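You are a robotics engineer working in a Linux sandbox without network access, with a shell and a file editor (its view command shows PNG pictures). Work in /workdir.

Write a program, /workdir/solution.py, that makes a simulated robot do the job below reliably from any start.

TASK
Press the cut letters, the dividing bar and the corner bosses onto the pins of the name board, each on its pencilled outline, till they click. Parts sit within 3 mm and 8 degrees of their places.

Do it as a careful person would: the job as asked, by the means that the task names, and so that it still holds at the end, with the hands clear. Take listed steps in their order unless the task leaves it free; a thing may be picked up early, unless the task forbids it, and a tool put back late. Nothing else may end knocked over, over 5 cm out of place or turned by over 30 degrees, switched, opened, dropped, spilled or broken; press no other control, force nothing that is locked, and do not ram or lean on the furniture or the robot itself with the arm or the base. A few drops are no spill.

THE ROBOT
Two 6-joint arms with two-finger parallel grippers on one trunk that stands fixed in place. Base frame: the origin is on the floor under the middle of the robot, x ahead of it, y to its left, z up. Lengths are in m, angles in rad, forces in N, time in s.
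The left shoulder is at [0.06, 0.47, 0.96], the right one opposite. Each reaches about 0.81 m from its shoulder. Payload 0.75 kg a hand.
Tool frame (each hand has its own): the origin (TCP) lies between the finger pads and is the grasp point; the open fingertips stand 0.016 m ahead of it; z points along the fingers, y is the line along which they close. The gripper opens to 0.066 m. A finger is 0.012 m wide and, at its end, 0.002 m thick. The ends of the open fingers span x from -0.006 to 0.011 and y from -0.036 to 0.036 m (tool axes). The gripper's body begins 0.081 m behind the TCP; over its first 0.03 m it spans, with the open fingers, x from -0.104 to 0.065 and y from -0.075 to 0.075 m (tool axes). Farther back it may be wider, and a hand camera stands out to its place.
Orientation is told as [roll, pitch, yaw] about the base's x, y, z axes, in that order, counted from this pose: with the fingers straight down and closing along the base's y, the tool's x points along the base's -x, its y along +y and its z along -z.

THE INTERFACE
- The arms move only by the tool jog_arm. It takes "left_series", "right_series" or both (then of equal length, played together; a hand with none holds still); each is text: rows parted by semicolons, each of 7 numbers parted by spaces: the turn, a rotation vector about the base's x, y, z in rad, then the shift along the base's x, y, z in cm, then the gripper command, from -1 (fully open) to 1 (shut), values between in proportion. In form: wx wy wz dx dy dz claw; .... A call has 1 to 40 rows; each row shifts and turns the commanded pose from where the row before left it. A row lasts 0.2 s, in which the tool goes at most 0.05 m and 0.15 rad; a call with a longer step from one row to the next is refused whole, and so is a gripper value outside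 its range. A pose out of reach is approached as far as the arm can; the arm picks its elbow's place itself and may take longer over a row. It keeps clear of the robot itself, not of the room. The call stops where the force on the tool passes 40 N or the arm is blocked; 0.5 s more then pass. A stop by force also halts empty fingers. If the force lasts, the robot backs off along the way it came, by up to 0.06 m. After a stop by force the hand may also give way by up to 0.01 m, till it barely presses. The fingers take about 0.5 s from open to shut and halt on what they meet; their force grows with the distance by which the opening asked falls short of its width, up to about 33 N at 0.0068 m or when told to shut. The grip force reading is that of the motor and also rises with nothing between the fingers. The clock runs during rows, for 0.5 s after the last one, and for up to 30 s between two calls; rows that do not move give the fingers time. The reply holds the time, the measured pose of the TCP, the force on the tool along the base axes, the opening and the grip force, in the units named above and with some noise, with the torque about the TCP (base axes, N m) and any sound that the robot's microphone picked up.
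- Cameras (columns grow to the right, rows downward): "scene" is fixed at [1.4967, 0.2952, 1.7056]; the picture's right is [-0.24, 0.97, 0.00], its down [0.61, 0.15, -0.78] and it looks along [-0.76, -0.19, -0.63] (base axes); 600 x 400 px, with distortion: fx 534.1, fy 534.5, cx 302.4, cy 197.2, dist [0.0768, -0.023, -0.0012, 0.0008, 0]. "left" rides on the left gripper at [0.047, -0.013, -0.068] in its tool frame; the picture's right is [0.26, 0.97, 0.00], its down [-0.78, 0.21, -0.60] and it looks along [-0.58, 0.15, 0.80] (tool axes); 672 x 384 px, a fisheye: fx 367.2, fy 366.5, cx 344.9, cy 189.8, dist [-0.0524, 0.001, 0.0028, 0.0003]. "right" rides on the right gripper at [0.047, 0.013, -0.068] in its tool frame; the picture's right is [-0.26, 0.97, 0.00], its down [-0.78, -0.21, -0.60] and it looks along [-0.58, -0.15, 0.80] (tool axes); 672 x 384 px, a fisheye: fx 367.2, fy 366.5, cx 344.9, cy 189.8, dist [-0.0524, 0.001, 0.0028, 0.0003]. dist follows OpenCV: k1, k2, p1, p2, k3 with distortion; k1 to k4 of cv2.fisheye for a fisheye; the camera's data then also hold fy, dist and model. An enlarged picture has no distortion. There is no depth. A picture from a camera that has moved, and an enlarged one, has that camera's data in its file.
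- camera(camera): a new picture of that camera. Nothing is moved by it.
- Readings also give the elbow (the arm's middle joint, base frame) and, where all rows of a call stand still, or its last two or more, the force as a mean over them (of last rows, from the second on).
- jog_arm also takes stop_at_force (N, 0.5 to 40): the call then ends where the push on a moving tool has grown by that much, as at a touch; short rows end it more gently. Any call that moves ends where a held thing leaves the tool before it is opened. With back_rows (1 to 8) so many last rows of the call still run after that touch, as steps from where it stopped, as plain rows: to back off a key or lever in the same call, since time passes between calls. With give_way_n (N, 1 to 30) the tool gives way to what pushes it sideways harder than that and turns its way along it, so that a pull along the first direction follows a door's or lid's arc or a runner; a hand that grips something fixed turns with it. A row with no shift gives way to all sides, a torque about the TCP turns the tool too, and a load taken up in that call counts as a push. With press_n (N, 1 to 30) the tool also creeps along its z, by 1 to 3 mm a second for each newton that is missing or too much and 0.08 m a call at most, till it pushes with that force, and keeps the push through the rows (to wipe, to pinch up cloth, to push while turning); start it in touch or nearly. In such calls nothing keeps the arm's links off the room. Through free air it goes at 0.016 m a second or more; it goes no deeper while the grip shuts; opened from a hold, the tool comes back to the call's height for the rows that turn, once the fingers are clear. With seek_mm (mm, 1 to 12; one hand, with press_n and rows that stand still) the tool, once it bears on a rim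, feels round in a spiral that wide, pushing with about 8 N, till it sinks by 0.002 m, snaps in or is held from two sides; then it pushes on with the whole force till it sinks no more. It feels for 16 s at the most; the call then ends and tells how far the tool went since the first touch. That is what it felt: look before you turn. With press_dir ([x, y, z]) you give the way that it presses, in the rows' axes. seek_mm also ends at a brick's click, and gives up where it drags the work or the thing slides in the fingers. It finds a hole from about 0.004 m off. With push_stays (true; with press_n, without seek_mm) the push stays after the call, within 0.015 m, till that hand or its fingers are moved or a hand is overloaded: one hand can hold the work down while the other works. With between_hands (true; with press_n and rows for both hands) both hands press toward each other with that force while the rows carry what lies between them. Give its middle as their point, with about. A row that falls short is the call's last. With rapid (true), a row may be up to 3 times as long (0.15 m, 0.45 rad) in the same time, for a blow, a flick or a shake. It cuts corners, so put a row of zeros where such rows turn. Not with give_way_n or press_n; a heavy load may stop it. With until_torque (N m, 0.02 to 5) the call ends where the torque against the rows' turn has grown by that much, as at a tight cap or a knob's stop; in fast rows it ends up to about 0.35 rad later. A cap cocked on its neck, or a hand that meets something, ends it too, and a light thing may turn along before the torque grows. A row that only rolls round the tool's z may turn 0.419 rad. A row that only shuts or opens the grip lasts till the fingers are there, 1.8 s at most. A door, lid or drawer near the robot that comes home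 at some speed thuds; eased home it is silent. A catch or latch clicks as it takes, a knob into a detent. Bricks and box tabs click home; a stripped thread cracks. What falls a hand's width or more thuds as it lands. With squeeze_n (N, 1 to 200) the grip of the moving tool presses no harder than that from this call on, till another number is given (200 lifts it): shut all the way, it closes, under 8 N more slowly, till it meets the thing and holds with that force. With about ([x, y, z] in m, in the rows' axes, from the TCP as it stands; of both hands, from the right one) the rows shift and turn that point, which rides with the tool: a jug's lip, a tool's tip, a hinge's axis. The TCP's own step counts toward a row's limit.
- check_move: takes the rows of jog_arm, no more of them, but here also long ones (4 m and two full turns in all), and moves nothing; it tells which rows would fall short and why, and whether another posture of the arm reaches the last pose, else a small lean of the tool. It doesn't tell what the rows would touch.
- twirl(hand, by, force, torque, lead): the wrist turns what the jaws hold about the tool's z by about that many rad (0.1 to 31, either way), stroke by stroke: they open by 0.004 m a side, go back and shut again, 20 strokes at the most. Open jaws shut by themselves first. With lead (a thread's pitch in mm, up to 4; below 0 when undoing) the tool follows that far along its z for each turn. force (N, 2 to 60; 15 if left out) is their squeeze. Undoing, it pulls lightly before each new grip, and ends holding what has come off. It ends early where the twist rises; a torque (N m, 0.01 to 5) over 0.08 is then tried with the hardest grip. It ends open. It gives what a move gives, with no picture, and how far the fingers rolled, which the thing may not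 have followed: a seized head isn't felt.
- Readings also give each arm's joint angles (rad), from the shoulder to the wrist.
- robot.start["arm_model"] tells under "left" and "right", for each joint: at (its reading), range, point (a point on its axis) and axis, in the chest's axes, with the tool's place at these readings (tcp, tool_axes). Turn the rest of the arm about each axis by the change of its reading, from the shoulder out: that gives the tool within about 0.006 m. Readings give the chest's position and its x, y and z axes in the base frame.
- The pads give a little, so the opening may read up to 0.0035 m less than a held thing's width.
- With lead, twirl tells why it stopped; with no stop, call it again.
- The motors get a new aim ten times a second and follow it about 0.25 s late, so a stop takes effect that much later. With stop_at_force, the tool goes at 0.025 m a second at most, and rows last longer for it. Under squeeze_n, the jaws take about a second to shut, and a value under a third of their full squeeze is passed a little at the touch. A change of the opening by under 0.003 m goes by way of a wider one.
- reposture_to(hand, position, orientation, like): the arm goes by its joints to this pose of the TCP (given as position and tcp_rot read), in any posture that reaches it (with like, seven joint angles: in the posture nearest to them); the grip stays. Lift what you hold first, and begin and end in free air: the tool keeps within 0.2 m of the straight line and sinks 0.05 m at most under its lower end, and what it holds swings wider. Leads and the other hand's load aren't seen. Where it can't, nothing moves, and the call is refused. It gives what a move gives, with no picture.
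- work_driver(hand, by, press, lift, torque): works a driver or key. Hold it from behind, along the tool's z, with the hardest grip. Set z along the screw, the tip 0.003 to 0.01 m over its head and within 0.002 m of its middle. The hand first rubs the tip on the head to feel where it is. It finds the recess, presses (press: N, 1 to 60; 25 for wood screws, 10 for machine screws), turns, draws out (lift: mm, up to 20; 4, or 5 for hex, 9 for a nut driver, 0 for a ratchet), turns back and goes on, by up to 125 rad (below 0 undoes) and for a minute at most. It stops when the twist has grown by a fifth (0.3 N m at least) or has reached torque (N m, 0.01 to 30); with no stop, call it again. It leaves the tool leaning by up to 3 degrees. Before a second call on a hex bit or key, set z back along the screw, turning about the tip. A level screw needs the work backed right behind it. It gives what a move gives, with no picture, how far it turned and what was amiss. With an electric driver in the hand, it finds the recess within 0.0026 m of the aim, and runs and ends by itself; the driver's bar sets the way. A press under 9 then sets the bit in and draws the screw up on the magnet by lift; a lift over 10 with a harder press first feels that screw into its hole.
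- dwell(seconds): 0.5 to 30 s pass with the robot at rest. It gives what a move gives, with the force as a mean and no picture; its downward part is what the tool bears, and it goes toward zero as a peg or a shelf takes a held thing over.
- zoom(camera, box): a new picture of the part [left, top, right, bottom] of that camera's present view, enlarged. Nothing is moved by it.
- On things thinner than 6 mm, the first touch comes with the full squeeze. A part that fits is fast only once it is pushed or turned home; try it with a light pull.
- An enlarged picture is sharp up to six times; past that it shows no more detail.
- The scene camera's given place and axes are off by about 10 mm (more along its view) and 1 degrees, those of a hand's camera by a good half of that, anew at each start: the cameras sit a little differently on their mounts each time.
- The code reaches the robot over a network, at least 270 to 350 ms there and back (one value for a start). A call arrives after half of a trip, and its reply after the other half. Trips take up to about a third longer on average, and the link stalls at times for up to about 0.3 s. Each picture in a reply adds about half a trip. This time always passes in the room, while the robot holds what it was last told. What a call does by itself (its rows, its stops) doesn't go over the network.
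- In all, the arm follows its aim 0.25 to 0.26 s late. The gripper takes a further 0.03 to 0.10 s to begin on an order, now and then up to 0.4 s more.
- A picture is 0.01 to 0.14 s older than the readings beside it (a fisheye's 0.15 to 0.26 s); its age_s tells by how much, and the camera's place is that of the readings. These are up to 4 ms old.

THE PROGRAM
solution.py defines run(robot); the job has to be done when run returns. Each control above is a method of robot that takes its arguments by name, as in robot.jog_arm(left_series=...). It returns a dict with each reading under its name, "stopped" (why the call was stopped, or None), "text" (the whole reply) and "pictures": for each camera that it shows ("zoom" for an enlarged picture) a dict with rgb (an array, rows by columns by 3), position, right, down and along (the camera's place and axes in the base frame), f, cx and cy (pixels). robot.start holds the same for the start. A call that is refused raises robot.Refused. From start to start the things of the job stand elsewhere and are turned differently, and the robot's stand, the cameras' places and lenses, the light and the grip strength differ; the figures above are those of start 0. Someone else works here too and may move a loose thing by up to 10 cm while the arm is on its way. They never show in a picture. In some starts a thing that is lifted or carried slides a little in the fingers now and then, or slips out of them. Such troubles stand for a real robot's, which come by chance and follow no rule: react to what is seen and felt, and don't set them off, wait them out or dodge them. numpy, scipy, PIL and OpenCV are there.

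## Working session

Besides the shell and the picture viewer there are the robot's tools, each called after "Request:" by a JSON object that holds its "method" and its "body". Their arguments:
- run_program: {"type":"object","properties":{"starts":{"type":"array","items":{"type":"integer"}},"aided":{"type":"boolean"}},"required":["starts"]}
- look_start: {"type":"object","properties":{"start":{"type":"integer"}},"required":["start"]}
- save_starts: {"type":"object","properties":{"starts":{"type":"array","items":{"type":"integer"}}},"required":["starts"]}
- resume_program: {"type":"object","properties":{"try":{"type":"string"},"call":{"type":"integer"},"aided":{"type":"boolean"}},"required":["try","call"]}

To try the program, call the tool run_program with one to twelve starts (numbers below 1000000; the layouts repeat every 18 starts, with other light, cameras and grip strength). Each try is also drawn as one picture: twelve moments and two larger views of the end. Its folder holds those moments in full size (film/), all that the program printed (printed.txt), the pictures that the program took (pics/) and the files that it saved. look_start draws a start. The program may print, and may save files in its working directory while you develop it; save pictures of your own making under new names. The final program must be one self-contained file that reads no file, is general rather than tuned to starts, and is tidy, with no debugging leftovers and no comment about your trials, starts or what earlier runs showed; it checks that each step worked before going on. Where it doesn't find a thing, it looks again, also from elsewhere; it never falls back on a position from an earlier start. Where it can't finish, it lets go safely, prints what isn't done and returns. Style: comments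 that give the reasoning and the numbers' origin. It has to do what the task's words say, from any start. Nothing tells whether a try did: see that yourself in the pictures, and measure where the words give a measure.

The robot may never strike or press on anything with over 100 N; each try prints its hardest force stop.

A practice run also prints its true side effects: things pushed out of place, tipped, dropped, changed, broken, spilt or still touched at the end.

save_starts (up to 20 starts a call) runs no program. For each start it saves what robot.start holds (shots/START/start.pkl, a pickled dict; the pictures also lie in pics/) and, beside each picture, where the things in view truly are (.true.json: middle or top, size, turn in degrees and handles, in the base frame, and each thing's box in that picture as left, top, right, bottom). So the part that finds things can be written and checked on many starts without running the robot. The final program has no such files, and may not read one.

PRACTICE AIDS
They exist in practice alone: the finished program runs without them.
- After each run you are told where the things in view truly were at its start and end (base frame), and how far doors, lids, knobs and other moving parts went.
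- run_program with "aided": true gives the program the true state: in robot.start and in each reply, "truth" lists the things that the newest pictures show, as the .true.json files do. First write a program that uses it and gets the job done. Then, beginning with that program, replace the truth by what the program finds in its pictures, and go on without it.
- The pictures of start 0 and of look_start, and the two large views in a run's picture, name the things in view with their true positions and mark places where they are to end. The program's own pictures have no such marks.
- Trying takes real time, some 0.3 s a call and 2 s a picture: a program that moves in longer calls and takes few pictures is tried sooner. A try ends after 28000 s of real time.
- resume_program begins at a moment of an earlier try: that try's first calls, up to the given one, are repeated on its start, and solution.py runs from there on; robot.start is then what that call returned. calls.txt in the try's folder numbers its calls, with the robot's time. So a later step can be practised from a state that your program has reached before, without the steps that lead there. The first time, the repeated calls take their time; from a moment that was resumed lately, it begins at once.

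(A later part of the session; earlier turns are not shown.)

```bash
cd /workdir; cat src/35_finding.py; cat dev/x_debug.py
```

```text
# ---------------------------------------------------------------------------------------------
# Finding things whose place isn't known yet.
# ---------------------------------------------------------------------------------------------

TILE = np.array([0.165, 0.11])      # half a window of the scene camera, in focal lengths
TILE_F = 1750                       # the focal length (pixels) that such a window comes with


def straighten(data, f, low, high):
    """The window low..high (in focal lengths) of a scene picture, as a pinhole view."""
    lens = np.array([[data['f'], 0, data['cx']], [0, data.get('fy', data['f']), data['cy']], [0, 0, 1]])
    view = np.array([[f, 0, -low[0] * f], [0, f, -low[1] * f], [0, 0, 1]])
    columns, rows = cv2.initUndistortRectifyMap(lens, np.array(data.get('dist', [0.0] * 5)), None, view,
                                                tuple(np.int32((high - low) * f)), cv2.CV_32FC1)
    height, width = data['rgb'].shape[:2]
    margin = np.minimum(np.minimum(columns, width - 1 - columns), np.minimum(rows, height - 1 - rows))
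    rgb = cv2.remap(data['rgb'], columns, rows, cv2.INTER_LINEAR)
    picture = Picture({**data, 'rgb': rgb, 'f': f, 'cx': view[0, 2], 'cy': view[1, 2]})
    picture.blind = np.uint8(margin < 1)
    return picture, margin


def field_of(data):
    centre = np.array([data['cx'], data['cy']])
    return -centre / data['f'], (data['rgb'].shape[1::-1] - centre) / data['f']


def stitch(plain, tiles, low, high):
    """One sharp picture from enlarged ones; each is exposed anew, so it is matched to the plain one."""
    picture, _ = straighten(plain, TILE_F, low, high)
    total, weights = 0.01 * picture.rgb, np.full(picture.blind.shape + (1,), 0.01, np.float32)
    for tile in tiles:
        part, margin = straighten(tile, TILE_F, low, high)
        fair = (margin > 1) & (picture.blind == 0) & (np.maximum(part.rgb, picture.rgb).max(-1) < 235)
        if fair.sum() > 100:
            weight = np.float32(ramp(margin, 1, 25))[..., None]
            total += weight * part.rgb * (picture.rgb[fair].mean(0) / part.rgb[fair].mean(0))
            weights += weight
    picture.rgb = total / weights
    return picture


def sharp_scene(robot, plain, spots):
    """A sharp picture of that part of the scene camera's view which shows these points."""
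    rays = carry(inverse(camera_pose(plain)), spots)
    rays = np.clip(rays[:, :2] / rays[:, 2:], *field_of(plain))
    low, high = rays.min(0), rays.max(0)
    middles = []
    for start, end, half in zip(low, high, TILE):
        count = int(np.ceil((end - start) / (1.85 * half) + 1e-6))
        middles.append(np.interp(np.arange(count) + 0.5, (0, count), (start, end)))
    tiles = [enlarge(robot, 'scene', middle, TILE[0])['pictures']['zoom']
             for middle in itertools.product(*middles)
             if (np.abs(rays - middle) < 0.93 * TILE).all(1).any()]
    return stitch(plain, tiles, low - 0.01, high + 0.01)


def onto_plane(picture, camera, pixels, height):
    rays = np.c_[(pixels - picture.centre) / picture.f, np.ones(len(pixels))] @ camera[:3, :3].T
    return camera[:3, 3] + rays * (height - camera[2, 3]) / np.minimum(rays[:, 2:], -1e-3)


def board_guesses(picture, camera):
    """Poses of pale oblongs with the board's proportions, the likeliest first.

    Thrown onto any level plane, the board keeps its proportions; its length then gives its height.
    """
    rgb, guesses = cv2.GaussianBlur(picture.rgb, (0, 0), 0.8), []
    for pale, bright in itertools.product((0.55, 0.65, 0.75), (100, 140)):
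        mask = cv2.morphologyEx(np.uint8((paleness(rgb) > pale) & (rgb.mean(-1) > bright)),
                                cv2.MORPH_OPEN, np.ones((3, 3), np.uint8))
        for contour in cv2.findContours(mask, cv2.RETR_EXTERNAL, cv2.CHAIN_APPROX_SIMPLE)[0]:
            if cv2.contourArea(contour) < (0.08 * picture.f) ** 2:
                continue
            hull = onto_plane(picture, camera, cv2.convexHull(contour)[:, 0], camera[2, 3] - 1)
            middle, (a, b), angle = cv2.minAreaRect(np.float32(hull[:, :2]))
            length, width = max(a, b), min(a, b)
            flaw = (1 - cv2.contourArea(np.float32(hull[:, :2])) / (a * b)
                    + abs(width / length - BOARD_HALF[1] / BOARD_HALF[0]))
            centre = camera[:3, 3] + np.r_[middle - camera[:2, 3], -1] * 2 * BOARD_HALF[0] / length
            reach = min(np.linalg.norm(centre - shoulder) for shoulder in SHOULDER.values())
            if flaw < 0.2 and reach < 0.9 and centre[0] > 0.2:
                guesses.append((flaw, level(*centre, (angle + 90 * (b > a)) * DEG)))
    return [pose for _, pose in sorted(guesses, key=lambda guess: guess[0])]


def find_board(picture, camera, guesses, seated=()):
    """The board's pose in the camera's frame, or None. The pencil lines tell its two ends apart."""
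    fits = [fit(picture, board_model(seated), inverse(camera) @ guess @ level(0, 0, 0, turn),
                spread([1.5 * DEG, 1.5 * DEG, 2 * DEG], 30 * MM), (8, 4, 2, 1, 0.5))
            for guess in guesses for turn in (0, np.pi)]
    best = max(fits, key=lambda result: result.found, default=None)
    return best.pose if best and best.share > 0.55 else None


class TopView:
    """A picture thrown onto a level plane of the bench; rows run along x and columns along y."""
    CELL = 1.5 * MM

    def __init__(self, picture, camera, height):
        self.points = grid_points(self.CELL, height)
        seen = carry(inverse(camera), self.points)
        pixels = picture.project(seen)
        self.valid = picture.holds(pixels) & (seen[..., 2] > 0.02)
        self.rgb = np.nan_to_num(picture.colours(pixels))

    def blur(self, values, size):
        return cv2.GaussianBlur(np.float32(values), (0, 0), size / self.CELL)

    def features(self, kind):
        """Where parts of this colour may lie, the direction of the edges there, and the colour.

        Glare can turn a top face white, so whiter patches count too where they are as thin as a part.
        """
        hue = redness(self.rgb) if kind == RED else blueness(self.rgb) + 0.1
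        white = ndimage.grey_closing(self.rgb.min(-1), 3)
        glare = ramp(white / (ndimage.grey_opening(white, int(20 * MM / self.CELL)) + 10), 1.1, 1.6)
        coloured = np.maximum(ramp(hue, 0.12, 0.25), 0.8 * glare * (white > 70)) * self.valid
        solid = ndimage.binary_opening(coloured > 0.5)
        near = ndimage.binary_dilation(solid, iterations=int(14 * MM / self.CELL))
        along_x, along_y = (ndimage.gaussian_filter(self.rgb, (0.7, 0.7, 0), order=order)
                            for order in ((1, 0, 0), (0, 1, 0)))
        energy = (along_x ** 2 + along_y ** 2).sum(-1) + (0.05 * self.rgb.mean(-1) + 3) ** 2
        edge = near * ndimage.binary_erosion(self.valid, iterations=2) / energy
        patches = [box for box in ndimage.find_objects(ndimage.label(near)[0])
                   if solid[box].sum() * self.CELL ** 2 > (8 * MM) ** 2]
        return patches, self.blur(np.dstack([(along_x ** 2 - along_y ** 2).sum(-1) * edge,
                                             2 * (along_x * along_y).sum(-1) * edge,
                                             coloured - 0.5 * self.valid]), MM)

    def peaks(self, scores, turns, count):
        """Rows of x, y, yaw and score at the highest local maxima."""
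        top = (scores == ndimage.maximum_filter(scores, int(14 * MM / self.CELL))) & (scores > 0)
        rows = np.c_[self.points[top][:, :2], turns[top], scores[top]]
        return rows[np.argsort(-rows[:, 3])[:count]]


def stencil(shape, turn):
    """Weights for the three features of a top view, for a part turned like this."""
    reach = int(shape.radius / TopView.CELL) + 2
    weights = np.zeros((2 * reach + 1, 2 * reach + 1, 3), np.float32)
    outline = moved(of_kind(shape.outline, shape.kind), level(0, 0, 0, turn))
    doubled = 2 * np.arctan2(outline[:, 4], outline[:, 3])
    row, column = np.int32(np.round(outline[:, :2] / TopView.CELL) + reach).T
    np.add.at(weights, (row, column), -np.c_[np.cos(doubled), np.sin(doubled), 0 * doubled] / len(row))
    grid = (np.moveaxis(np.indices(weights.shape[:2]), 0, -1) - reach) * TopView.CELL
    inside = shape.distance(grid @ about(2, turn)[:2, :2]) < 0
    weights[..., 2] = 0.5 * inside / inside.sum()
    return weights


def outline_guesses(view, patches, features, shape, count):
    """Likely places of a flat part; a clear match scores about 1."""
    turns = np.arange(0, 2 * np.pi / len(shape.turns), 3.5 * MM / shape.radius)
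    stencils = [stencil(shape, turn) for turn in turns]
    reach = len(stencils[0]) // 2
    features = np.pad(features, ((reach, reach), (reach, reach), (0, 0)))
    best, best_turn = np.zeros(view.valid.shape), np.zeros(view.valid.shape)
    for rows, columns in patches:
        patch = features[rows.start:rows.stop + 2 * reach, columns.start:columns.stop + 2 * reach]
        scores = np.array([cv2.matchTemplate(patch, one, cv2.TM_CCORR) for one in stencils])
        best[rows, columns], best_turn[rows, columns] = scores.max(0), turns[scores.argmax(0)]
    return view.peaks(best, best_turn, count)


def boss_guesses(view, count):
    """Spots of a boss's size that are brassier than all around them; a clear one scores about 1."""
    brass = np.where(view.valid, brassiness(view.rgb) - 0.5 * np.maximum(redness(view.rgb), 0), 0)
    middle, fine = view.blur(brass, 4 * MM), view.blur(brass, 2.5 * MM)
    around = np.sort([np.roll(fine, np.int32(shift / view.CELL), (0, 1))
                      for shift in ellipse(22 * MM, 22 * MM, 12)], axis=0)
    return view.peaks(3 * (middle - around[-3]) * view.valid, 0 * middle, count)


def overlap(part, other):
    """Whether two parts would stand in each other; one may well lie on the other."""
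    points = carry(inverse(other.pose) @ part.pose, part.shape.outline[:, :3])
    if np.linalg.norm((part.pose - other.pose)[:3, 3]) < 10 * MM:
        return True
    return ((other.shape.distance(points) < -MM) & (np.abs(points[:, 2]) < 7 * MM)).mean() > 0.05


def guess_parts(picture, camera, board, wanted, known, lifts=(0.0,)):
    """Scores and poses of the wanted shapes, sought this high over the table; the best come first."""
    for part in known:
        picture.cover(carry(inverse(camera) @ part.pose, part.shape.corners))
    table, eye, candidates = board[2, 3] - BOARD_THICKNESS, camera[:3, 3], []
    for lift in lifts:
        tops = TopView(picture, camera, table + lift + PART_HEIGHT)
        features = {kind: tops.features(kind) for kind in {shape.kind for shape in wanted} - {BRASS}}
        for shape in dict.fromkeys(wanted):
            count = wanted.count(shape) + 5
            if shape is BOSS:
                guesses = boss_guesses(TopView(picture, camera, table + lift + 4 * MM), count)
            else:
                guesses = outline_guesses(tops, *features[shape.kind], shape, count)
            for x, y, yaw, score in guesses:
                # One that lies on the board is higher up the line of sight; a letter may rest on pins.
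                foot = np.array([x, y, table + lift])
                rise = max(board[2, 3] + 3 * MM * (shape is not BOSS) - foot[2], 0)
                raised = foot + (eye - foot) * rise / (eye[2] - foot[2])
                foot = raised if over_board(board, raised) else foot
                result = fit(picture, shape.model, inverse(camera) @ level(*foot, yaw),
                             lying_spread(shape, foot[2] > table, 20 * DEG),
                             (5, 3, 2, 1, 0.6, 0.6) if shape is BOSS or lift else (2, 1, 0.6, 0.6))
                candidates.append((score + result.share, Part(shape, camera @ result.pose)))
    return sorted(candidates, key=lambda candidate: -candidate[0])


def find_parts(picture, camera, board, wanted, known, lifts=(0.0,)):
    """Parts of the wanted shapes, besides the known ones. A clear match scores near 2, clutter under 1."""
    found, wanted = [], list(wanted)
    for score, part in guess_parts(picture, camera, board, wanted, known, lifts):
        if score > 1.1 and part.shape in wanted and not any(overlap(part, other) for other in found + known):
            found.append(part)
            wanted.remove(part.shape)
    return found


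def how_boss_lies(picture, guess, upright):
    """The shape and fit that suit a boss best: it may have fallen over.

    The right shape finds 0.7 to 1 of its edges, a wrong one mostly under 0.6. The rim of the hole
    is faint, so that shape is favoured.
    """
    shift = [8 * MM, 8 * MM, MM]
    toppled = search(picture, TOPPLED.model, guess, part_spread(TOPPLED, np.pi, shift), 0, 4 * MM,
                     np.arange(0, 360, 20) * DEG, start=upright.pose)
    upturned = search(picture, UPTURNED.model, guess, part_spread(UPTURNED, 20 * DEG, shift), 6 * MM, 3 * MM,
                      start=upright.pose)
    shares = upright.share, toppled.share, 1.15 * upturned.share
    return [(BOSS, upright), (TOPPLED, toppled), (UPTURNED, upturned)][np.argmax(shares)]


def part_spread(shape, turn, shift):
    """Like spread; but pictures hardly show a boss's turn or the bar's roll, so these are kept."""
    shown = {BOSS: (0, 0, 0), TOPPLED: (0, 0, 1), UPTURNED: (1, 1, 0), BAR: (0, 1, 1)}.get(shape, 1)
    return spread(np.where(shown, turn, 0.15 * DEG), shift)


def lying_spread(shape, raised, turn):
    """How far a part may lie from a guess. Above the table it may rest aslant on pins or other parts."""
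    tilt, height = (8 * DEG, 5 * MM) if raised else (1.5 * DEG, MM)
    return part_spread(shape, [tilt, tilt, turn], [8 * MM, 8 * MM, 0.5 * MM if shape.kind == BRASS else height])




# ======== dev tracing (not part of the final program) ========
import pickle, time, functools, traceback
np.set_printoptions(suppress=True, linewidth=220, precision=2)
LOG = []; TF = open('trace.txt', 'w'); DEPTH = [0]; T0 = time.time(); SIM = [0]
def c6(c): return np.r_[c[:3] / DEG, c[3:] / MM]
def tr(*a):
    print('%5.0f' % SIM[0], ' ' * DEPTH[0], *a, file=TF, flush=True)
def hook(owner, name, after=None, before=None, quiet=False):
    f = getattr(owner, name) if not isinstance(owner, dict) else owner[name]
    @functools.wraps(f)
    def g(*a, **k):
        if not quiet: tr(name, before(*a, **k) if before else ''); DEPTH[0] += 1
        try:
            r = f(*a, **k)
        except Trouble as e:
            if not quiet: tr('!!', name, e)
            raise
        finally:
            if not quiet: DEPTH[0] -= 1
        if after: after(r, *a, **k)
        return r
    if isinstance(owner, dict): owner[name] = g
    else: setattr(owner, name, g)
def _read(r, a, reply):
    SIM[0] = reply.get('time', SIM[0])
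    if reply.get('heard') or reply.get('stopped'): tr('  HEARD', reply.get('heard'), 'STOP', reply.get('stopped'))
hook(Arm, 'read', _read, quiet=True)
def _look(p, h, *a, **k):
    LOG.append(dict(tag='%d' % SIM[0], arm=h.arm.name, jpg=cv2.imencode('.jpg', np.uint8(p.rgb), [1, 97, cv2.IMWRITE_JPEG_SAMPLING_FACTOR, 0x111111])[1], f=p.f, centre=p.centre, told=p.told,
                    joints=h.arm.joints, opening=h.arm.opening, state=h.survey.state.copy(), mount=h.survey.mount(h.arm), camera=h.survey.camera(h.arm), held=h.held, fits=[],
                    seated=[(q.shape.name, q.pose) for q in h.bench.seated.values()]))
    p.log = LOG[-1]; tr('  pic', len(LOG) - 1)
hook(Hand, 'look', _look, quiet=True)
_enlarge0, LAST = enlarge, {}
def enlarge(robot, camera, *a):
    r = _enlarge0(robot, camera, *a); LAST[camera] = r; return r
_see_bar0 = Hand.see_bar
def _see_bar(h, pose, cov):
    r = _see_bar0(h, pose, cov); p = Picture(LAST['scene']['pictures']['zoom']); b = inverse(h.survey.scene_camera) @ h.survey.board()
    LOG.append(dict(tag='bar%d' % SIM[0], jpg=cv2.imencode('.jpg', np.uint8(p.rgb), [1, 97, cv2.IMWRITE_JPEG_SAMPLING_FACTOR, 0x111111])[1], f=p.f, centre=p.centre, told=p.told, camera=h.survey.scene_camera, board=h.survey.board(), pose=pose, cov=cov, truth=LAST['scene'].get('truth'),
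                    seated=[(q.shape.name, q.pose) for q in h.bench.seated.values()], fits=[(np.float32(f[0](f[1].pose)[::2]), f[1].pose) for f in (RECENT[-6], max(RECENT[-5:], key=lambda f: f[1].found))]))
    tr('  pic', len(LOG) - 1, 'shares %.2f' % RECENT[-6][1].share, [int(f[1].found) for f in RECENT[-5:]], RECENT[-1][1].share.round(2))
    return r
Hand.see_bar = _see_bar
RECENT = []
def truth_bar(h):
    return ''
_fit0, _search0, INSEARCH = fit, search, [0]
def _note(what, p, model, guess, r):
    if hasattr(p, 'log') and not INSEARCH[0]:
        e = model(r.pose); p.log['fits'].append((np.float32(e[::2]), r.pose))
        tr('   %s %s %.2f %d' % (what, sorted(set(np.int32(e[:, 6]).tolist())), r.share, r.found), c6(change_between(guess, r.pose)))
def fit(p, model, guess, *a, **k):
    r = _fit0(p, model, guess, *a, **k); RECENT[:] = RECENT[-6:] + [(model, r)]; _note('fit', p, model, guess, r); return r
def search(p, model, guess, *a, **k):
    INSEARCH[0] += 1
    r = _search0(p, model, guess, *a, **k); INSEARCH[0] -= 1; _note('search', p, model, guess, r); return r
def _creep(r, h, goal, drop):
    tr('  c', c6(change_between(goal, h.tool() @ h.held)), 'drop %.1f' % (drop / MM), 'lag', np.round((h.arm.joints - h.arm.aim) * 1e3, 1), 'F', h.arm.force)
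hook(Hand, 'creep', _creep, quiet=True)
hook(Hand, 'measure', lambda g, h, home: tr('  REL', c6(change_between(g, h.tool() @ h.held)), 'q', h.arm.joints), quiet=True)
hook(Hand, 'settle_at', lambda r, h, pose, n: tr('  settled', n, r * 1e3, 'sag', np.round(h.arm.sag * 1e3), 'F', h.arm.force), quiet=True)
hook(Hand, 'inspect', lambda r, h, *a: tr('  FINAL beside %.2f' % (r[0] / MM), r[1] / MM))
hook(Hand, 'see_bar', lambda r, h, p, c: tr('  bar', c6(change_between(np.eye(4), p)), '->', c6(change_between(np.eye(4), r)), truth_bar(h)), quiet=True)
hook(Hand, 'approach', lambda r, h, l: r or tr('  REPLAN', l.part.shape.name, l.part.pose[:3, 3] * 1e3, yaw_of(l.part.pose) / DEG))
hook(Hand, 'drag')
hook(Hand, 'take', lambda r, h, leg: tr('  opening %.1f of %.1f' % (h.arm.opening / MM, leg.width / MM), 'held-grip', c6(change_between(inverse(leg.grip), h.held))))
hook(Hand, 'thread_on', lambda r, h, home: tr('  threaded', r))
hook(Hand, 'calibrate', lambda r, h: tr('  state', h.survey.state[h.survey.JOINTS[h.arm.name].start:][:18] * 1e3, h.survey.state[36:]))
for n in ('carry_to', 'lay_down', 'release', 'line_up', 'push_on', 'put_back'): hook(Hand, n)
_press0 = Hand.press
def _press(h, *args):
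    play = h.arm.play; z0 = level(*args[0]); rel = inverse(h.tool()) @ z0
    def p(*a, **k):
        play(*a, **k); tr('  p', c6(change_between(z0, h.tool() @ rel)), 'F', h.arm.force, 'op %.1f' % (h.arm.opening / MM))
    h.arm.play = p
    try: return _press0(h, *args)
    finally: del h.arm.play
Hand.press = _press
hook(Job, 'carry_out', before=lambda j, l: '===== %s %s cost %.1f place %s from %s to %s lean %.0f real %.0f' % (l.arm.name, l.part.shape.name, l.cost, l.place, l.start[:3, 3] * 1e3, l.goal[:3, 3] * 1e3, 180 - tilt_of(l.grip) / DEG, time.time() - T0))
def _stock(r, j, p, seen):
    tr('  stock', [(q.shape.name, *np.round(q.pose[:3, 3] * 1e3).astype(int).tolist(), int(yaw_of(q.pose) / DEG)) for q in j.bench.loose], 'missing', [s.name for s in j.missing()], 'board', j.survey.state[36:] * 1e3)
    LOG.append(dict(tag='scene%d' % SIM[0], jpg=cv2.imencode('.jpg', np.uint8(np.clip(p.rgb, 0, 255)), [1, 95])[1], f=p.f, centre=p.centre, told=p.told, camera=j.survey.scene_camera, board=j.survey.board(),
                    seated=[(q.shape.name, q.pose) for q in j.bench.seated.values()],
                    fits=[(np.float32(q.shape.model(inverse(j.survey.scene_camera) @ q.pose)[::3]), inverse(j.survey.scene_camera) @ q.pose) for q in j.bench.loose]))
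    tr('  pic', len(LOG) - 1)
hook(Job, 'take_stock', _stock)
hook(Job, 'draw_nearer', lambda r, j, h, d: tr('  board off', (j.survey.board() - j.survey.scene_camera @ j.first_seen)[:2, 3] * 1e3), quiet=True)
hook(Bench, 'best_slide', lambda r, *a: r is None or tr('  slid', r * 1e3), quiet=True)
for n in ('scene', 'measure_all'): hook(Job, n)
hook(Job, 'look_around', before=lambda j: 'MISSING %s' % [s.name for s in j.missing()] if j.missing() else '')
_run0 = run
def run(robot):
    try: _run0(robot)
    finally:
        pickle.dump(LOG, open('D.pkl', 'wb')); print('sim %.0f real %.0f' % (SIM[0], time.time() - T0))
```

```bash
cd /workdir; cat src/80_hand.py
```

```text
# ---------------------------------------------------------------------------------------------
# What one hand does: look, take, carry, lay down and press on.
# ---------------------------------------------------------------------------------------------

LOOK_HEIGHT = 40 * MM       # over a part; it is then in view between the open fingers
CARRY_HEIGHT = 46 * MM      # over the table: 17 mm above a seated boss, and a short way to fall
ENGAGED = 6.5 * MM          # a part that has sunk to this height has its pins 3 mm deep in its holes
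MOST_PRESS = 20             # N; letters click at about 4 N and bosses at 10 N; more slides in the fingers
MOST_PUSH = 32              # N, with the fingertips; the robot stops at 40 N


def misfit(shape, goal, pose):
    """How far a part's worst hole is beside its pin, and how high its holes are over the board."""
    holes = carry(inverse(goal) @ pose, shape.holes) - shape.holes
    return np.linalg.norm(holes[:, :2], axis=1).max(), holes[:, 2]


class Hand:
    """An arm with its camera. `held` is the pose of the part in its fingers, in the tool frame."""

    def __init__(self, arm, bench):
        self.arm, self.bench, self.survey = arm, bench, bench.survey
        self.part = self.held = self.grip = None

    def tool(self):
        return self.survey.tool(self.arm)

    def joints_for(self, pose):
        return self.survey.joints_for(self.arm, pose)

    # ---- Looking

    def look(self, wide=False):
        """An enlarged picture: 64 degrees across, or 100 to take in the bar."""
        reply = enlarge(self.arm.robot, self.arm.name, (0, -0.05), 1.2 if wide else 0.62)
        picture = Picture(reply['pictures']['zoom'])
        self.arm.listen(reply)
        self.arm.refine(picture.told @ inverse(self.arm.mount))
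        self.cover_fingers(picture)
        return picture

    def cover_fingers(self, picture):
        picture.blind[:] = 0
        for side in (-1, 1):
            corners = finger_corners(self.arm.opening - MM, side, 70 * MM)
            picture.cover(carry(inverse(self.survey.mount(self.arm)), corners))

    def see_fingers(self, picture):
        """Where the fingers are in the picture tells how the camera is mounted."""
        def view(state):
            return inverse(self.survey.mount(self.arm, state))

        def model(pose):
            return finger_edges(self.arm.opening, inverse(pose)[:3, 3])

        guess, prior = self.survey.expect(view, spread(0.1 * DEG, 0.15 * MM))
        picture.blind[:] = 0
        result = max((search(picture, model, guess, prior, 9 * MM, 3 * MM, start=guess @ level(0, 0, z))
                      for z in (-6 * MM, 0, 6 * MM)), key=lambda one: one.found)
        self.cover_fingers(picture)
        if result.share < 0.85:     # three of the four long edges can be matched from a wrong place
            return False
        self.survey.learn(view, prior, result)
        self.cover_fingers(picture)
        return True

    def see_board(self, picture, in_front=()):
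        """The board's pose by this picture. A right fit finds over half of the edges, a wrong one a quarter."""
        def view(state):
            return inverse(self.survey.camera(self.arm, state)) @ self.survey.board(state)

        model = board_model(list(self.bench.seated.values()), in_front)
        guess, prior = self.survey.expect(view, spread(0.12 * DEG, 0.4 * MM))
        result = fit(picture, model, guess, prior, (3, 2, 1, 0.5, 0.25))
        if result.share < 0.5:
            prior = prior + spread([0.2 * DEG, 0.2 * DEG, 2 * DEG], [10 * MM, 10 * MM, MM])
            wider = search(picture, model, guess, prior, 32 * MM, 7 * MM, (-4 * DEG, 0, 4 * DEG))
            if wider.found > 1.2 * result.found and wider.share > 0.42:
                self.survey.loosen_board(10 * MM, 2 * DEG)
                result = wider
            guess, prior = self.survey.expect(view, spread(0.12 * DEG, 0.4 * MM))
            result = fit(picture, model, guess, prior, (1, 0.5, 0.25), result.pose)
        if result.share < 0.42 or result.found < 40:
            raise Trouble(f'the {self.arm.name} camera shows no board where it was')
        self.survey.learn(view, prior, result)
        return self.survey.camera(self.arm) @ result.pose

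    def see_lying(self, picture, shape, pose):
        """The shape and pose of a part that should lie near this pose. Its depth calibrates the arm."""
        table, shape = self.survey.table(), shape.upright

        def view(state):
            rise = self.survey.table(state) - table
            return inverse(self.survey.camera(self.arm, state)) @ shifted(pose, rise * UP)

        guess, prior = self.survey.expect(view, spread(0.12 * DEG, 0.4 * MM))
        prior = prior + lying_spread(shape, pose[2, 3] > table + 4 * MM, 5 * DEG)
        result = search(picture, shape.model, guess, prior, 18 * MM, 6 * MM, (0, -6 * DEG, 6 * DEG))
        if shape is BOSS:
            shape, result = how_boss_lies(picture, guess, result)
        if result.share < 0.45:
            raise Trouble(f'the {self.arm.name} camera shows no {shape.name} where it was')
        if shape.kind != BRASS:
            self.survey.learn(view, prior, result)
            found = self.survey.camera(self.arm) @ result.pose
            return shape, found if tilt_of(found) > 2.5 * DEG else level(*found[:3, 3], yaw_of(found))
        # A boss's size tells little of its depth, so follow the line of sight down to where it stands.
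        camera = self.survey.camera(self.arm)
        ray = carry(camera @ result.pose, 10 * MM * UP) - camera[:3, 3]
        middle = camera[:3, 3] + ray * (pose[2, 3] + 10 * MM - camera[2, 3]) / ray[2]
        return shape, level(*middle[:2], pose[2, 3], yaw_of(pose if shape is BOSS else camera @ result.pose))

    def see_held(self, picture):
        """Measure anew how the part sits in the fingers; it may have slid in them."""
        shape, mount = self.part.shape, self.survey.mount(self.arm)
        guess = inverse(mount) @ (self.held if shape.kind == RED else between_pads(self.held, self.grip))
        # A boss's size gives its height to a millimetre only; the arm knew it better in taking it.
        prior = part_spread(shape, 1.5 * DEG, [2 * MM, 2 * MM, 0.4 * MM if shape is BOSS else 2 * MM])
        result = fit(picture, shape.model, guess, prior, (2, 1, 0.5, 0.5, 0.25))
        if result.share < 0.5:
            wider = search(picture, shape.model, guess, part_spread(shape, 8 * DEG, 5 * MM), 8 * MM, 4 * MM)
            result = max(result, wider, key=lambda one: one.found)
        if result.share < 0.35:
            raise Trouble(f'the {self.arm.name} camera shows no {shape.name} in the fingers')
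        self.held = mount @ result.pose
        return result

    def see_bar(self, pose, cov):
        """Refine the bar's pose in the board's frame with the scene camera, which sees it from the side.

        The hand's camera shows how the bar lies sideways, but not its ends, and its height only roughly.
        """
        board = inverse(self.survey.scene_camera) @ self.survey.board()
        x, y, depth = (board @ pose)[:3, 3]
        reply = enlarge(self.arm.robot, 'scene', (x / depth, y / depth), 130 * MM / depth)
        picture = Picture(reply['pictures']['zoom'])
        model = board_model(list(self.bench.seated.values()), [Part(BAR, board @ pose)])
        board = fit(picture, model, board, spread(0.2 * DEG, 3 * MM), (3, 2, 1, 0.5))
        # The first fit's errors are about four times what its covariance says.
        prior = np.linalg.inv(np.linalg.inv(16 * cov) + np.linalg.inv(part_spread(BAR, 1.0, 1.0)))
        guess = board.pose @ pose
        bar = max((fit(picture, BAR.model, guess, prior, (3, 2, 1, 0.5, 0.5), guess @ level(x * MM, 0))
                   for x in (0, -8, 8, -16, 16)), key=lambda one: one.found)
        return inverse(board.pose) @ bar.pose if min(board.share, bar.share) > 0.3 else pose

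    def relate(self, picture, shape, result):
        """The poses of the board and of a part fitted in the same picture, so the arm's errors drop out."""
        board = self.see_board(picture, [Part(shape, result.pose)])
        pose = self.survey.camera(self.arm) @ result.pose
        return board, board @ self.see_bar(inverse(board) @ pose, result.cov) if shape is BAR else pose

    def measure(self, home):
        """Measure how the part is held, and tell where it has to go."""
        picture = self.look()
        board, pose = self.relate(picture, self.part.shape, self.see_held(picture))
        self.held = inverse(self.tool()) @ pose
        return board @ home

    # ---- Moving

    def travel(self, joints):
        """Move the empty hand, well above all that lies under its way."""
        corners = carry_all(self.survey.tool(self.arm, joints=self.arm.route(joints)), HAND_CORNERS)
        tallest = lookup(widened(self.bench.obstacles(), 20 * MM), corners).max()
        self.arm.travel(joints, self.survey.table() + max(tallest, 35 * MM) + 35 * MM)

    def park(self):
        for _ in range(3):
            if np.abs(self.arm.joints - self.arm.parked).max() > 0.1:
                with contextlib.suppress(Trouble):
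                    self.travel(self.arm.parked)

    def rise(self, height):
        self.arm.glide(self.joints_for(shifted(self.tool(), height * UP)))

    def settle_at(self, pose, tries):
        joints = self.joints_for(pose)
        if joints[2] < LOWEST[2] or abs(joints[5] - self.arm.joints[5]) > 1:
            raise Trouble(f'the {self.arm.name} arm is badly placed for the next move')
        self.arm.settle(joints, tries)
        return pose[:3, 3] - self.tool()[:3, 3]

    def view(self, spot, sideways, lean, opening, wide=False):
        """Look down with the hand at this spot, or as near to it as the arm easily gets."""
        way = (spot - SHOULDER[self.arm.name]) * (1, 1, 0)
        rotation = leaning(np.arctan2(way[1], way[0]) - SENSE[self.arm.name] * sideways, lean)
        for short in np.arange(0, 0.5, 0.02):
            joints = self.joints_for(frame(rotation, spot - short * way))
            if joints[2] > 0.7:
                break
        self.arm.set_opening(opening)
        self.travel(joints)
        return self.look(wide)

    def view_board(self, sideways, lean, opening, depth):
        """Look down on the board, at a point this far in from its edges on the arm's side."""
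        board = self.survey.board()
        spot = np.clip(carry(inverse(board), SHOULDER[self.arm.name])[:2], depth - BOARD_HALF, BOARD_HALF - depth)
        return self.view(carry(board, np.r_[spot, 80 * MM]), sideways, lean, opening)

    def calibrate(self):
        """Views with the wrist turned different ways tell the joints' offsets apart."""
        fingers = boards = 0
        for view in ((0.5, 30 * DEG, 40 * MM, 80 * MM), (-0.7, 38 * DEG, 20 * MM, 50 * MM),
                     (1.5, 20 * DEG, 56 * MM, 50 * MM), (-0.4, 38 * DEG, 30 * MM, 95 * MM),
                     (0.9, 38 * DEG, 50 * MM, 30 * MM), (-1.3, 25 * DEG, 40 * MM, 30 * MM)):
            try:
                picture = self.view_board(*view)
                fingers += self.see_fingers(picture)
                if fingers:
                    self.see_board(picture)
                    boards += 1
            except Trouble as trouble:
                print(f'Looking from elsewhere: {trouble}.')
            if fingers >= 2 and boards >= 3:
                return
        raise Trouble(f'the {self.arm.name} arm could not be calibrated')

    # ---- Taking and carrying

    def approach(self, leg):
        """Go over the part and find it again from close by; tell whether it lies as the leg expects."""
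        part, shape, start = leg.part, leg.part.shape, leg.start
        self.arm.set_opening(FULL_OPENING)
        self.travel(self.joints_for(shifted(start @ leg.grip, LOOK_HEIGHT * UP)))
        part.shape, part.pose = self.see_lying(self.look(shape is BAR), shape, start)
        leg.start = part.pose
        return part.shape is shape and abs(yaw_of(inverse(start) @ part.pose)) < 20 * DEG

    def drag(self, leg):
        """Draw a part over the table. The joints give, so aiming 10 mm too low presses with 5 N."""
        start, end = leg.start @ leg.grip, self.survey.board() @ leg.goal @ leg.grip
        self.arm.set_opening(5 * MM)
        for height in (20 * MM, 8 * MM):
            self.settle_at(shifted(start, height * UP), 2)
        way = np.vstack([np.linspace(4 * MM * UP, -10 * MM * UP, 4),
                         np.linspace(0, (end - start)[:3, 3] * (1, 1, 0), 12) - 10 * MM * UP])
        self.arm.follow(self.joints_for(shifted(start, way)))
        self.rise(LOOK_HEIGHT)

    def take(self, leg):
        shape, arm = leg.part.shape, self.arm
        arm.set_opening(leg.width + ROOM_TO_TAKE)
        self.settle_at(shifted(leg.start @ leg.grip, 17 * MM * UP), 3)
        for _ in range(4):      # each move scatters by a millimetre or two
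            short = self.settle_at(leg.start @ leg.grip, 2)
            if np.linalg.norm(short) < 2 * MM:
                break
        if short[2] < -3 * MM or np.linalg.norm(short[:2]) > 3.5 * MM:
            raise Trouble(f'the fingers did not get down beside the {shape.name}')
        arm.open_to(0)
        if not -3.5 * MM < arm.opening - leg.width < 1.5 * MM:      # the pads give a little
            raise Trouble(f'the fingers did not shut to the width of the {shape.name}')
        self.part, self.grip = leg.part, leg.grip
        self.held = between_pads(inverse(self.tool()) @ leg.start, leg.grip)
        self.bench.loose.remove(leg.part)

    def check_hold(self):
        if self.arm.opening < 4 * MM:
            raise Trouble(f'the {self.part.shape.name} has left the fingers')

    def carry_to(self, goal, height):
        """Bring the part to this height over the goal, no higher on the way than is needed."""
        start, end = self.tool(), goal @ inverse(self.held)
        lift = self.survey.table() + CARRY_HEIGHT - np.array([(start @ self.held)[2, 3], goal[2, 3]])
        path = swing(self.arm.name, shifted(start, lift[0] * UP), shifted(end, lift[1] * UP),
                     self.held[:3, 3], self.bench.hub(self.arm))
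        points = carry_all(path, np.vstack([carry(self.held, self.part.shape.corners[::5]), BODY_POINTS]))
        below = lookup(widened(self.bench.heights(), 8 * MM), points) + self.survey.table()
        joints = self.joints_for(shifted(path, max((below + 15 * MM - points[..., 2]).max(), 0) * UP))
        if np.abs(np.diff(np.vstack([self.arm.joints, joints]), axis=0)).max() > 0.8:
            raise Trouble(f'the {self.arm.name} arm has no smooth way to carry the {self.part.shape.name}')
        self.arm.glide(joints[0], 10 * MM)
        self.check_hold()
        self.arm.follow(joints[1:])
        self.check_hold()
        self.settle_at(shifted(end, height * UP), 1)

    def lay_down(self, goal):
        """Set the part down till it bears on what is below, and let go."""
        self.settle_at(shifted(goal, 8 * MM * UP) @ inverse(self.held), 3)
        short = self.settle_at(shifted(goal, -MM * UP) @ inverse(self.held), 2)[2]
        if short < -7 * MM:
            raise Trouble(f'the {self.part.shape.name} met something above its spot')
        self.part.pose = shifted(self.tool() @ self.held, (goal - self.tool() @ self.held)[2, 3] * UP)
        self.bench.loose.append(self.part)
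        self.release()

    def put_back(self, spot):
        """After trouble: lay down what is still held where it came from, open the fingers and rise."""
        if self.part and self.arm.opening > 4 * MM:
            try:
                self.carry_to(spot, 24 * MM)
                self.lay_down(spot)
                return
            except Trouble as trouble:
                print(f'Letting go where it is: {trouble}.')
        with contextlib.suppress(Trouble):
            self.release()

    def release(self):
        """Open just enough to clear the part, not its neighbours, and draw back upwards."""
        self.part = self.held = None
        self.arm.open_to(self.arm.opening + ROOM_TO_LEAVE + MM)
        self.rise(LOOK_HEIGHT)

    # ---- Pressing on

    def slopes(self, pose):
        """How a frame that rides with the tool turns and shifts, in its own axes, with each joint."""
        near = self.survey.tool(self.arm, joints=self.arm.joints + 1e-5 * np.eye(6)) @ inverse(self.tool())
        return np.column_stack([change_between(pose, move @ pose) / 1e-5 for move in near])

    def creep(self, goal, drop):
        """One small step towards the spot over the goal, and downwards by `drop`.

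        Steps over 1.2 mm would shake the joints. The shoulder only ever goes down: turned round,
        it would stick for 20 mm of command and let the other joints pull the part aside.
        """
        lever, slopes = self.part.shape.lever, self.slopes(self.tool() @ self.held)
        wanted = np.r_[-change_between(goal, self.tool() @ self.held)[:5], -drop]
        weights = 1 / np.r_[np.full(2, min(DEG, 0.8 * MM / lever)), 0.2 * MM / lever, np.array([0.2, 0.2, 0.3]) * MM]
        for shoulder in (1, 0):
            weighted = slopes * weights[:, None] * [1, shoulder, 1, 1, 1, 1]
            step = np.linalg.solve(weighted.T @ weighted + np.eye(6) / 0.01 ** 2, weighted.T @ (wanted * weights))
            if step[1] >= 0:
                break
        size = np.linalg.norm((slopes @ step).reshape(2, 3), axis=1) / (0.006, 1.2 * MM)
        self.arm.play([self.arm.aim + step / max(*size, 1)])
        self.check_hold()

    def line_up(self, home):
        """Bring the holes over the pins, 2 mm above their tips."""
        shape = self.part.shape
        goal = self.measure(home)
        self.settle_at(shifted(goal, 22 * MM * UP) @ inverse(self.held), 3)
        self.settle_at(shifted(goal, 16 * MM * UP) @ inverse(self.held), 1)
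        for _ in range(3):
            for _ in range(14):
                beside, heights = misfit(shape, goal, self.tool() @ self.held)
                if beside < 0.4 * MM and heights.min() < PIN_HEIGHT + 2.5 * MM:
                    break
                self.creep(goal, np.clip(heights.min() - PIN_HEIGHT - 2 * MM, 0, 0.9 * MM))
            goal = self.measure(home)
            if misfit(shape, goal, self.tool() @ self.held)[0] < 0.8 * MM:
                break
        return goal

    def thread_on(self, home):
        """Lower the part onto its pins; tell whether they are in its holes.

        A hole finds its pin from 0.7 mm off. Where the part rests on the tips instead, it is
        measured again and then led round in a ring under a light touch.
        """
        shape, goal = self.part.shape, self.line_up(home)
        free = np.mean([self.arm.force[2], 2.5])        # friction reads as 2 to 3 N on the way down
        for x, y in [(0, 0), (0, 0), *ellipse(0.9 * MM, 0.9 * MM, 6)]:
            aim, bearing = goal @ level(x, y), 0
            for _ in range(20):
                beside, heights = misfit(shape, aim, self.tool() @ self.held)
                touching = self.arm.force[2] > free + 3
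                bearing += touching
                if heights.min() < 2.5 * MM or bearing > (2 if beside < 0.3 * MM else 7):
                    break
                at_tips = heights.min() > PIN_HEIGHT - MM and beside > 0.45 * MM
                self.creep(aim, 0 if touching else 0.3 * MM if at_tips else 0.9 * MM)
            if (x, y) == (0, 0) or heights.max() < ENGAGED + MM:
                self.survey.loosen_board(0.5 * MM, 0.2 * DEG)
                goal = self.measure(home)
                beside, heights = misfit(shape, goal, self.tool() @ self.held)
                if heights.max() < ENGAGED and beside < 1.5 * MM:
                    return True
                if heights.min() < ENGAGED and beside > 2.5 * MM:       # down beside the pins
                    return False
        return False

    def press(self, point, most):
        """Push straight down at this point, harder and harder up to `most` N, till it clicks.

        The joints act as springs, so each is given the extra angle that its share of the force needs.
        """
        arm = self.arm
        clicks, aim, per_newton = arm.clicks, arm.aim, -self.slopes(level(*point))[5] / Arm.STIFFNESS
        self.survey.loosen_board(MM, 0.5 * DEG)
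        for force in range(2, most + 1, 2):
            arm.play([aim + force * per_newton])
            if arm.clicks > clicks or arm.force[2] > most or np.linalg.norm(arm.force) > MOST_PUSH:
                break
        for share in (0.6, 0.3):
            arm.play([aim + share * force * per_newton])

    def push_on(self, part):
        """Push on top of a part that is on its pins, with the fingertips over each hole in turn."""
        shape, rotation, clicks = part.shape, self.tool()[:3, :3], self.arm.clicks
        spots = carry(part.pose, shape.holes * (0.6 if shape is BAR else 1) + shape.height * UP)
        self.arm.set_opening(5 * MM)
        for spot in 2 * sorted(spots, key=lambda spot: -spot[2]):
            tool = frame(rotation, spot - rotation @ FINGER_TIP[0])
            if self.arm.clicks == clicks and posture_cost(self.joints_for(tool), False) < NO_GOOD:
                for height in (30 * MM, 14 * MM, 6 * MM):
                    self.settle_at(shifted(tool, height * UP), 2)
                self.arm.glide(self.joints_for(shifted(tool, -MM * UP)), 3 * MM)
                if self.arm.clicks == clicks:
                    self.press(spot, MOST_PUSH)
                self.rise(30 * MM)

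    def inspect(self, part, home):
        """Look at a part that lies near its place, and tell its misfit."""
        shape = part.shape
        self.arm.open_to(FULL_OPENING)
        picture = self.look()
        result = fit(picture, shape.model, inverse(self.survey.camera(self.arm)) @ part.pose,
                     part_spread(shape, 2 * DEG, 3 * MM), (3, 2, 1, 0.5, 0.25))
        if result.share < 0.35:
            raise Trouble(f'the {self.arm.name} camera shows no {shape.name} on its outline')
        board, part.pose = self.relate(picture, shape, result)
        return misfit(shape, board @ home, part.pose)
```

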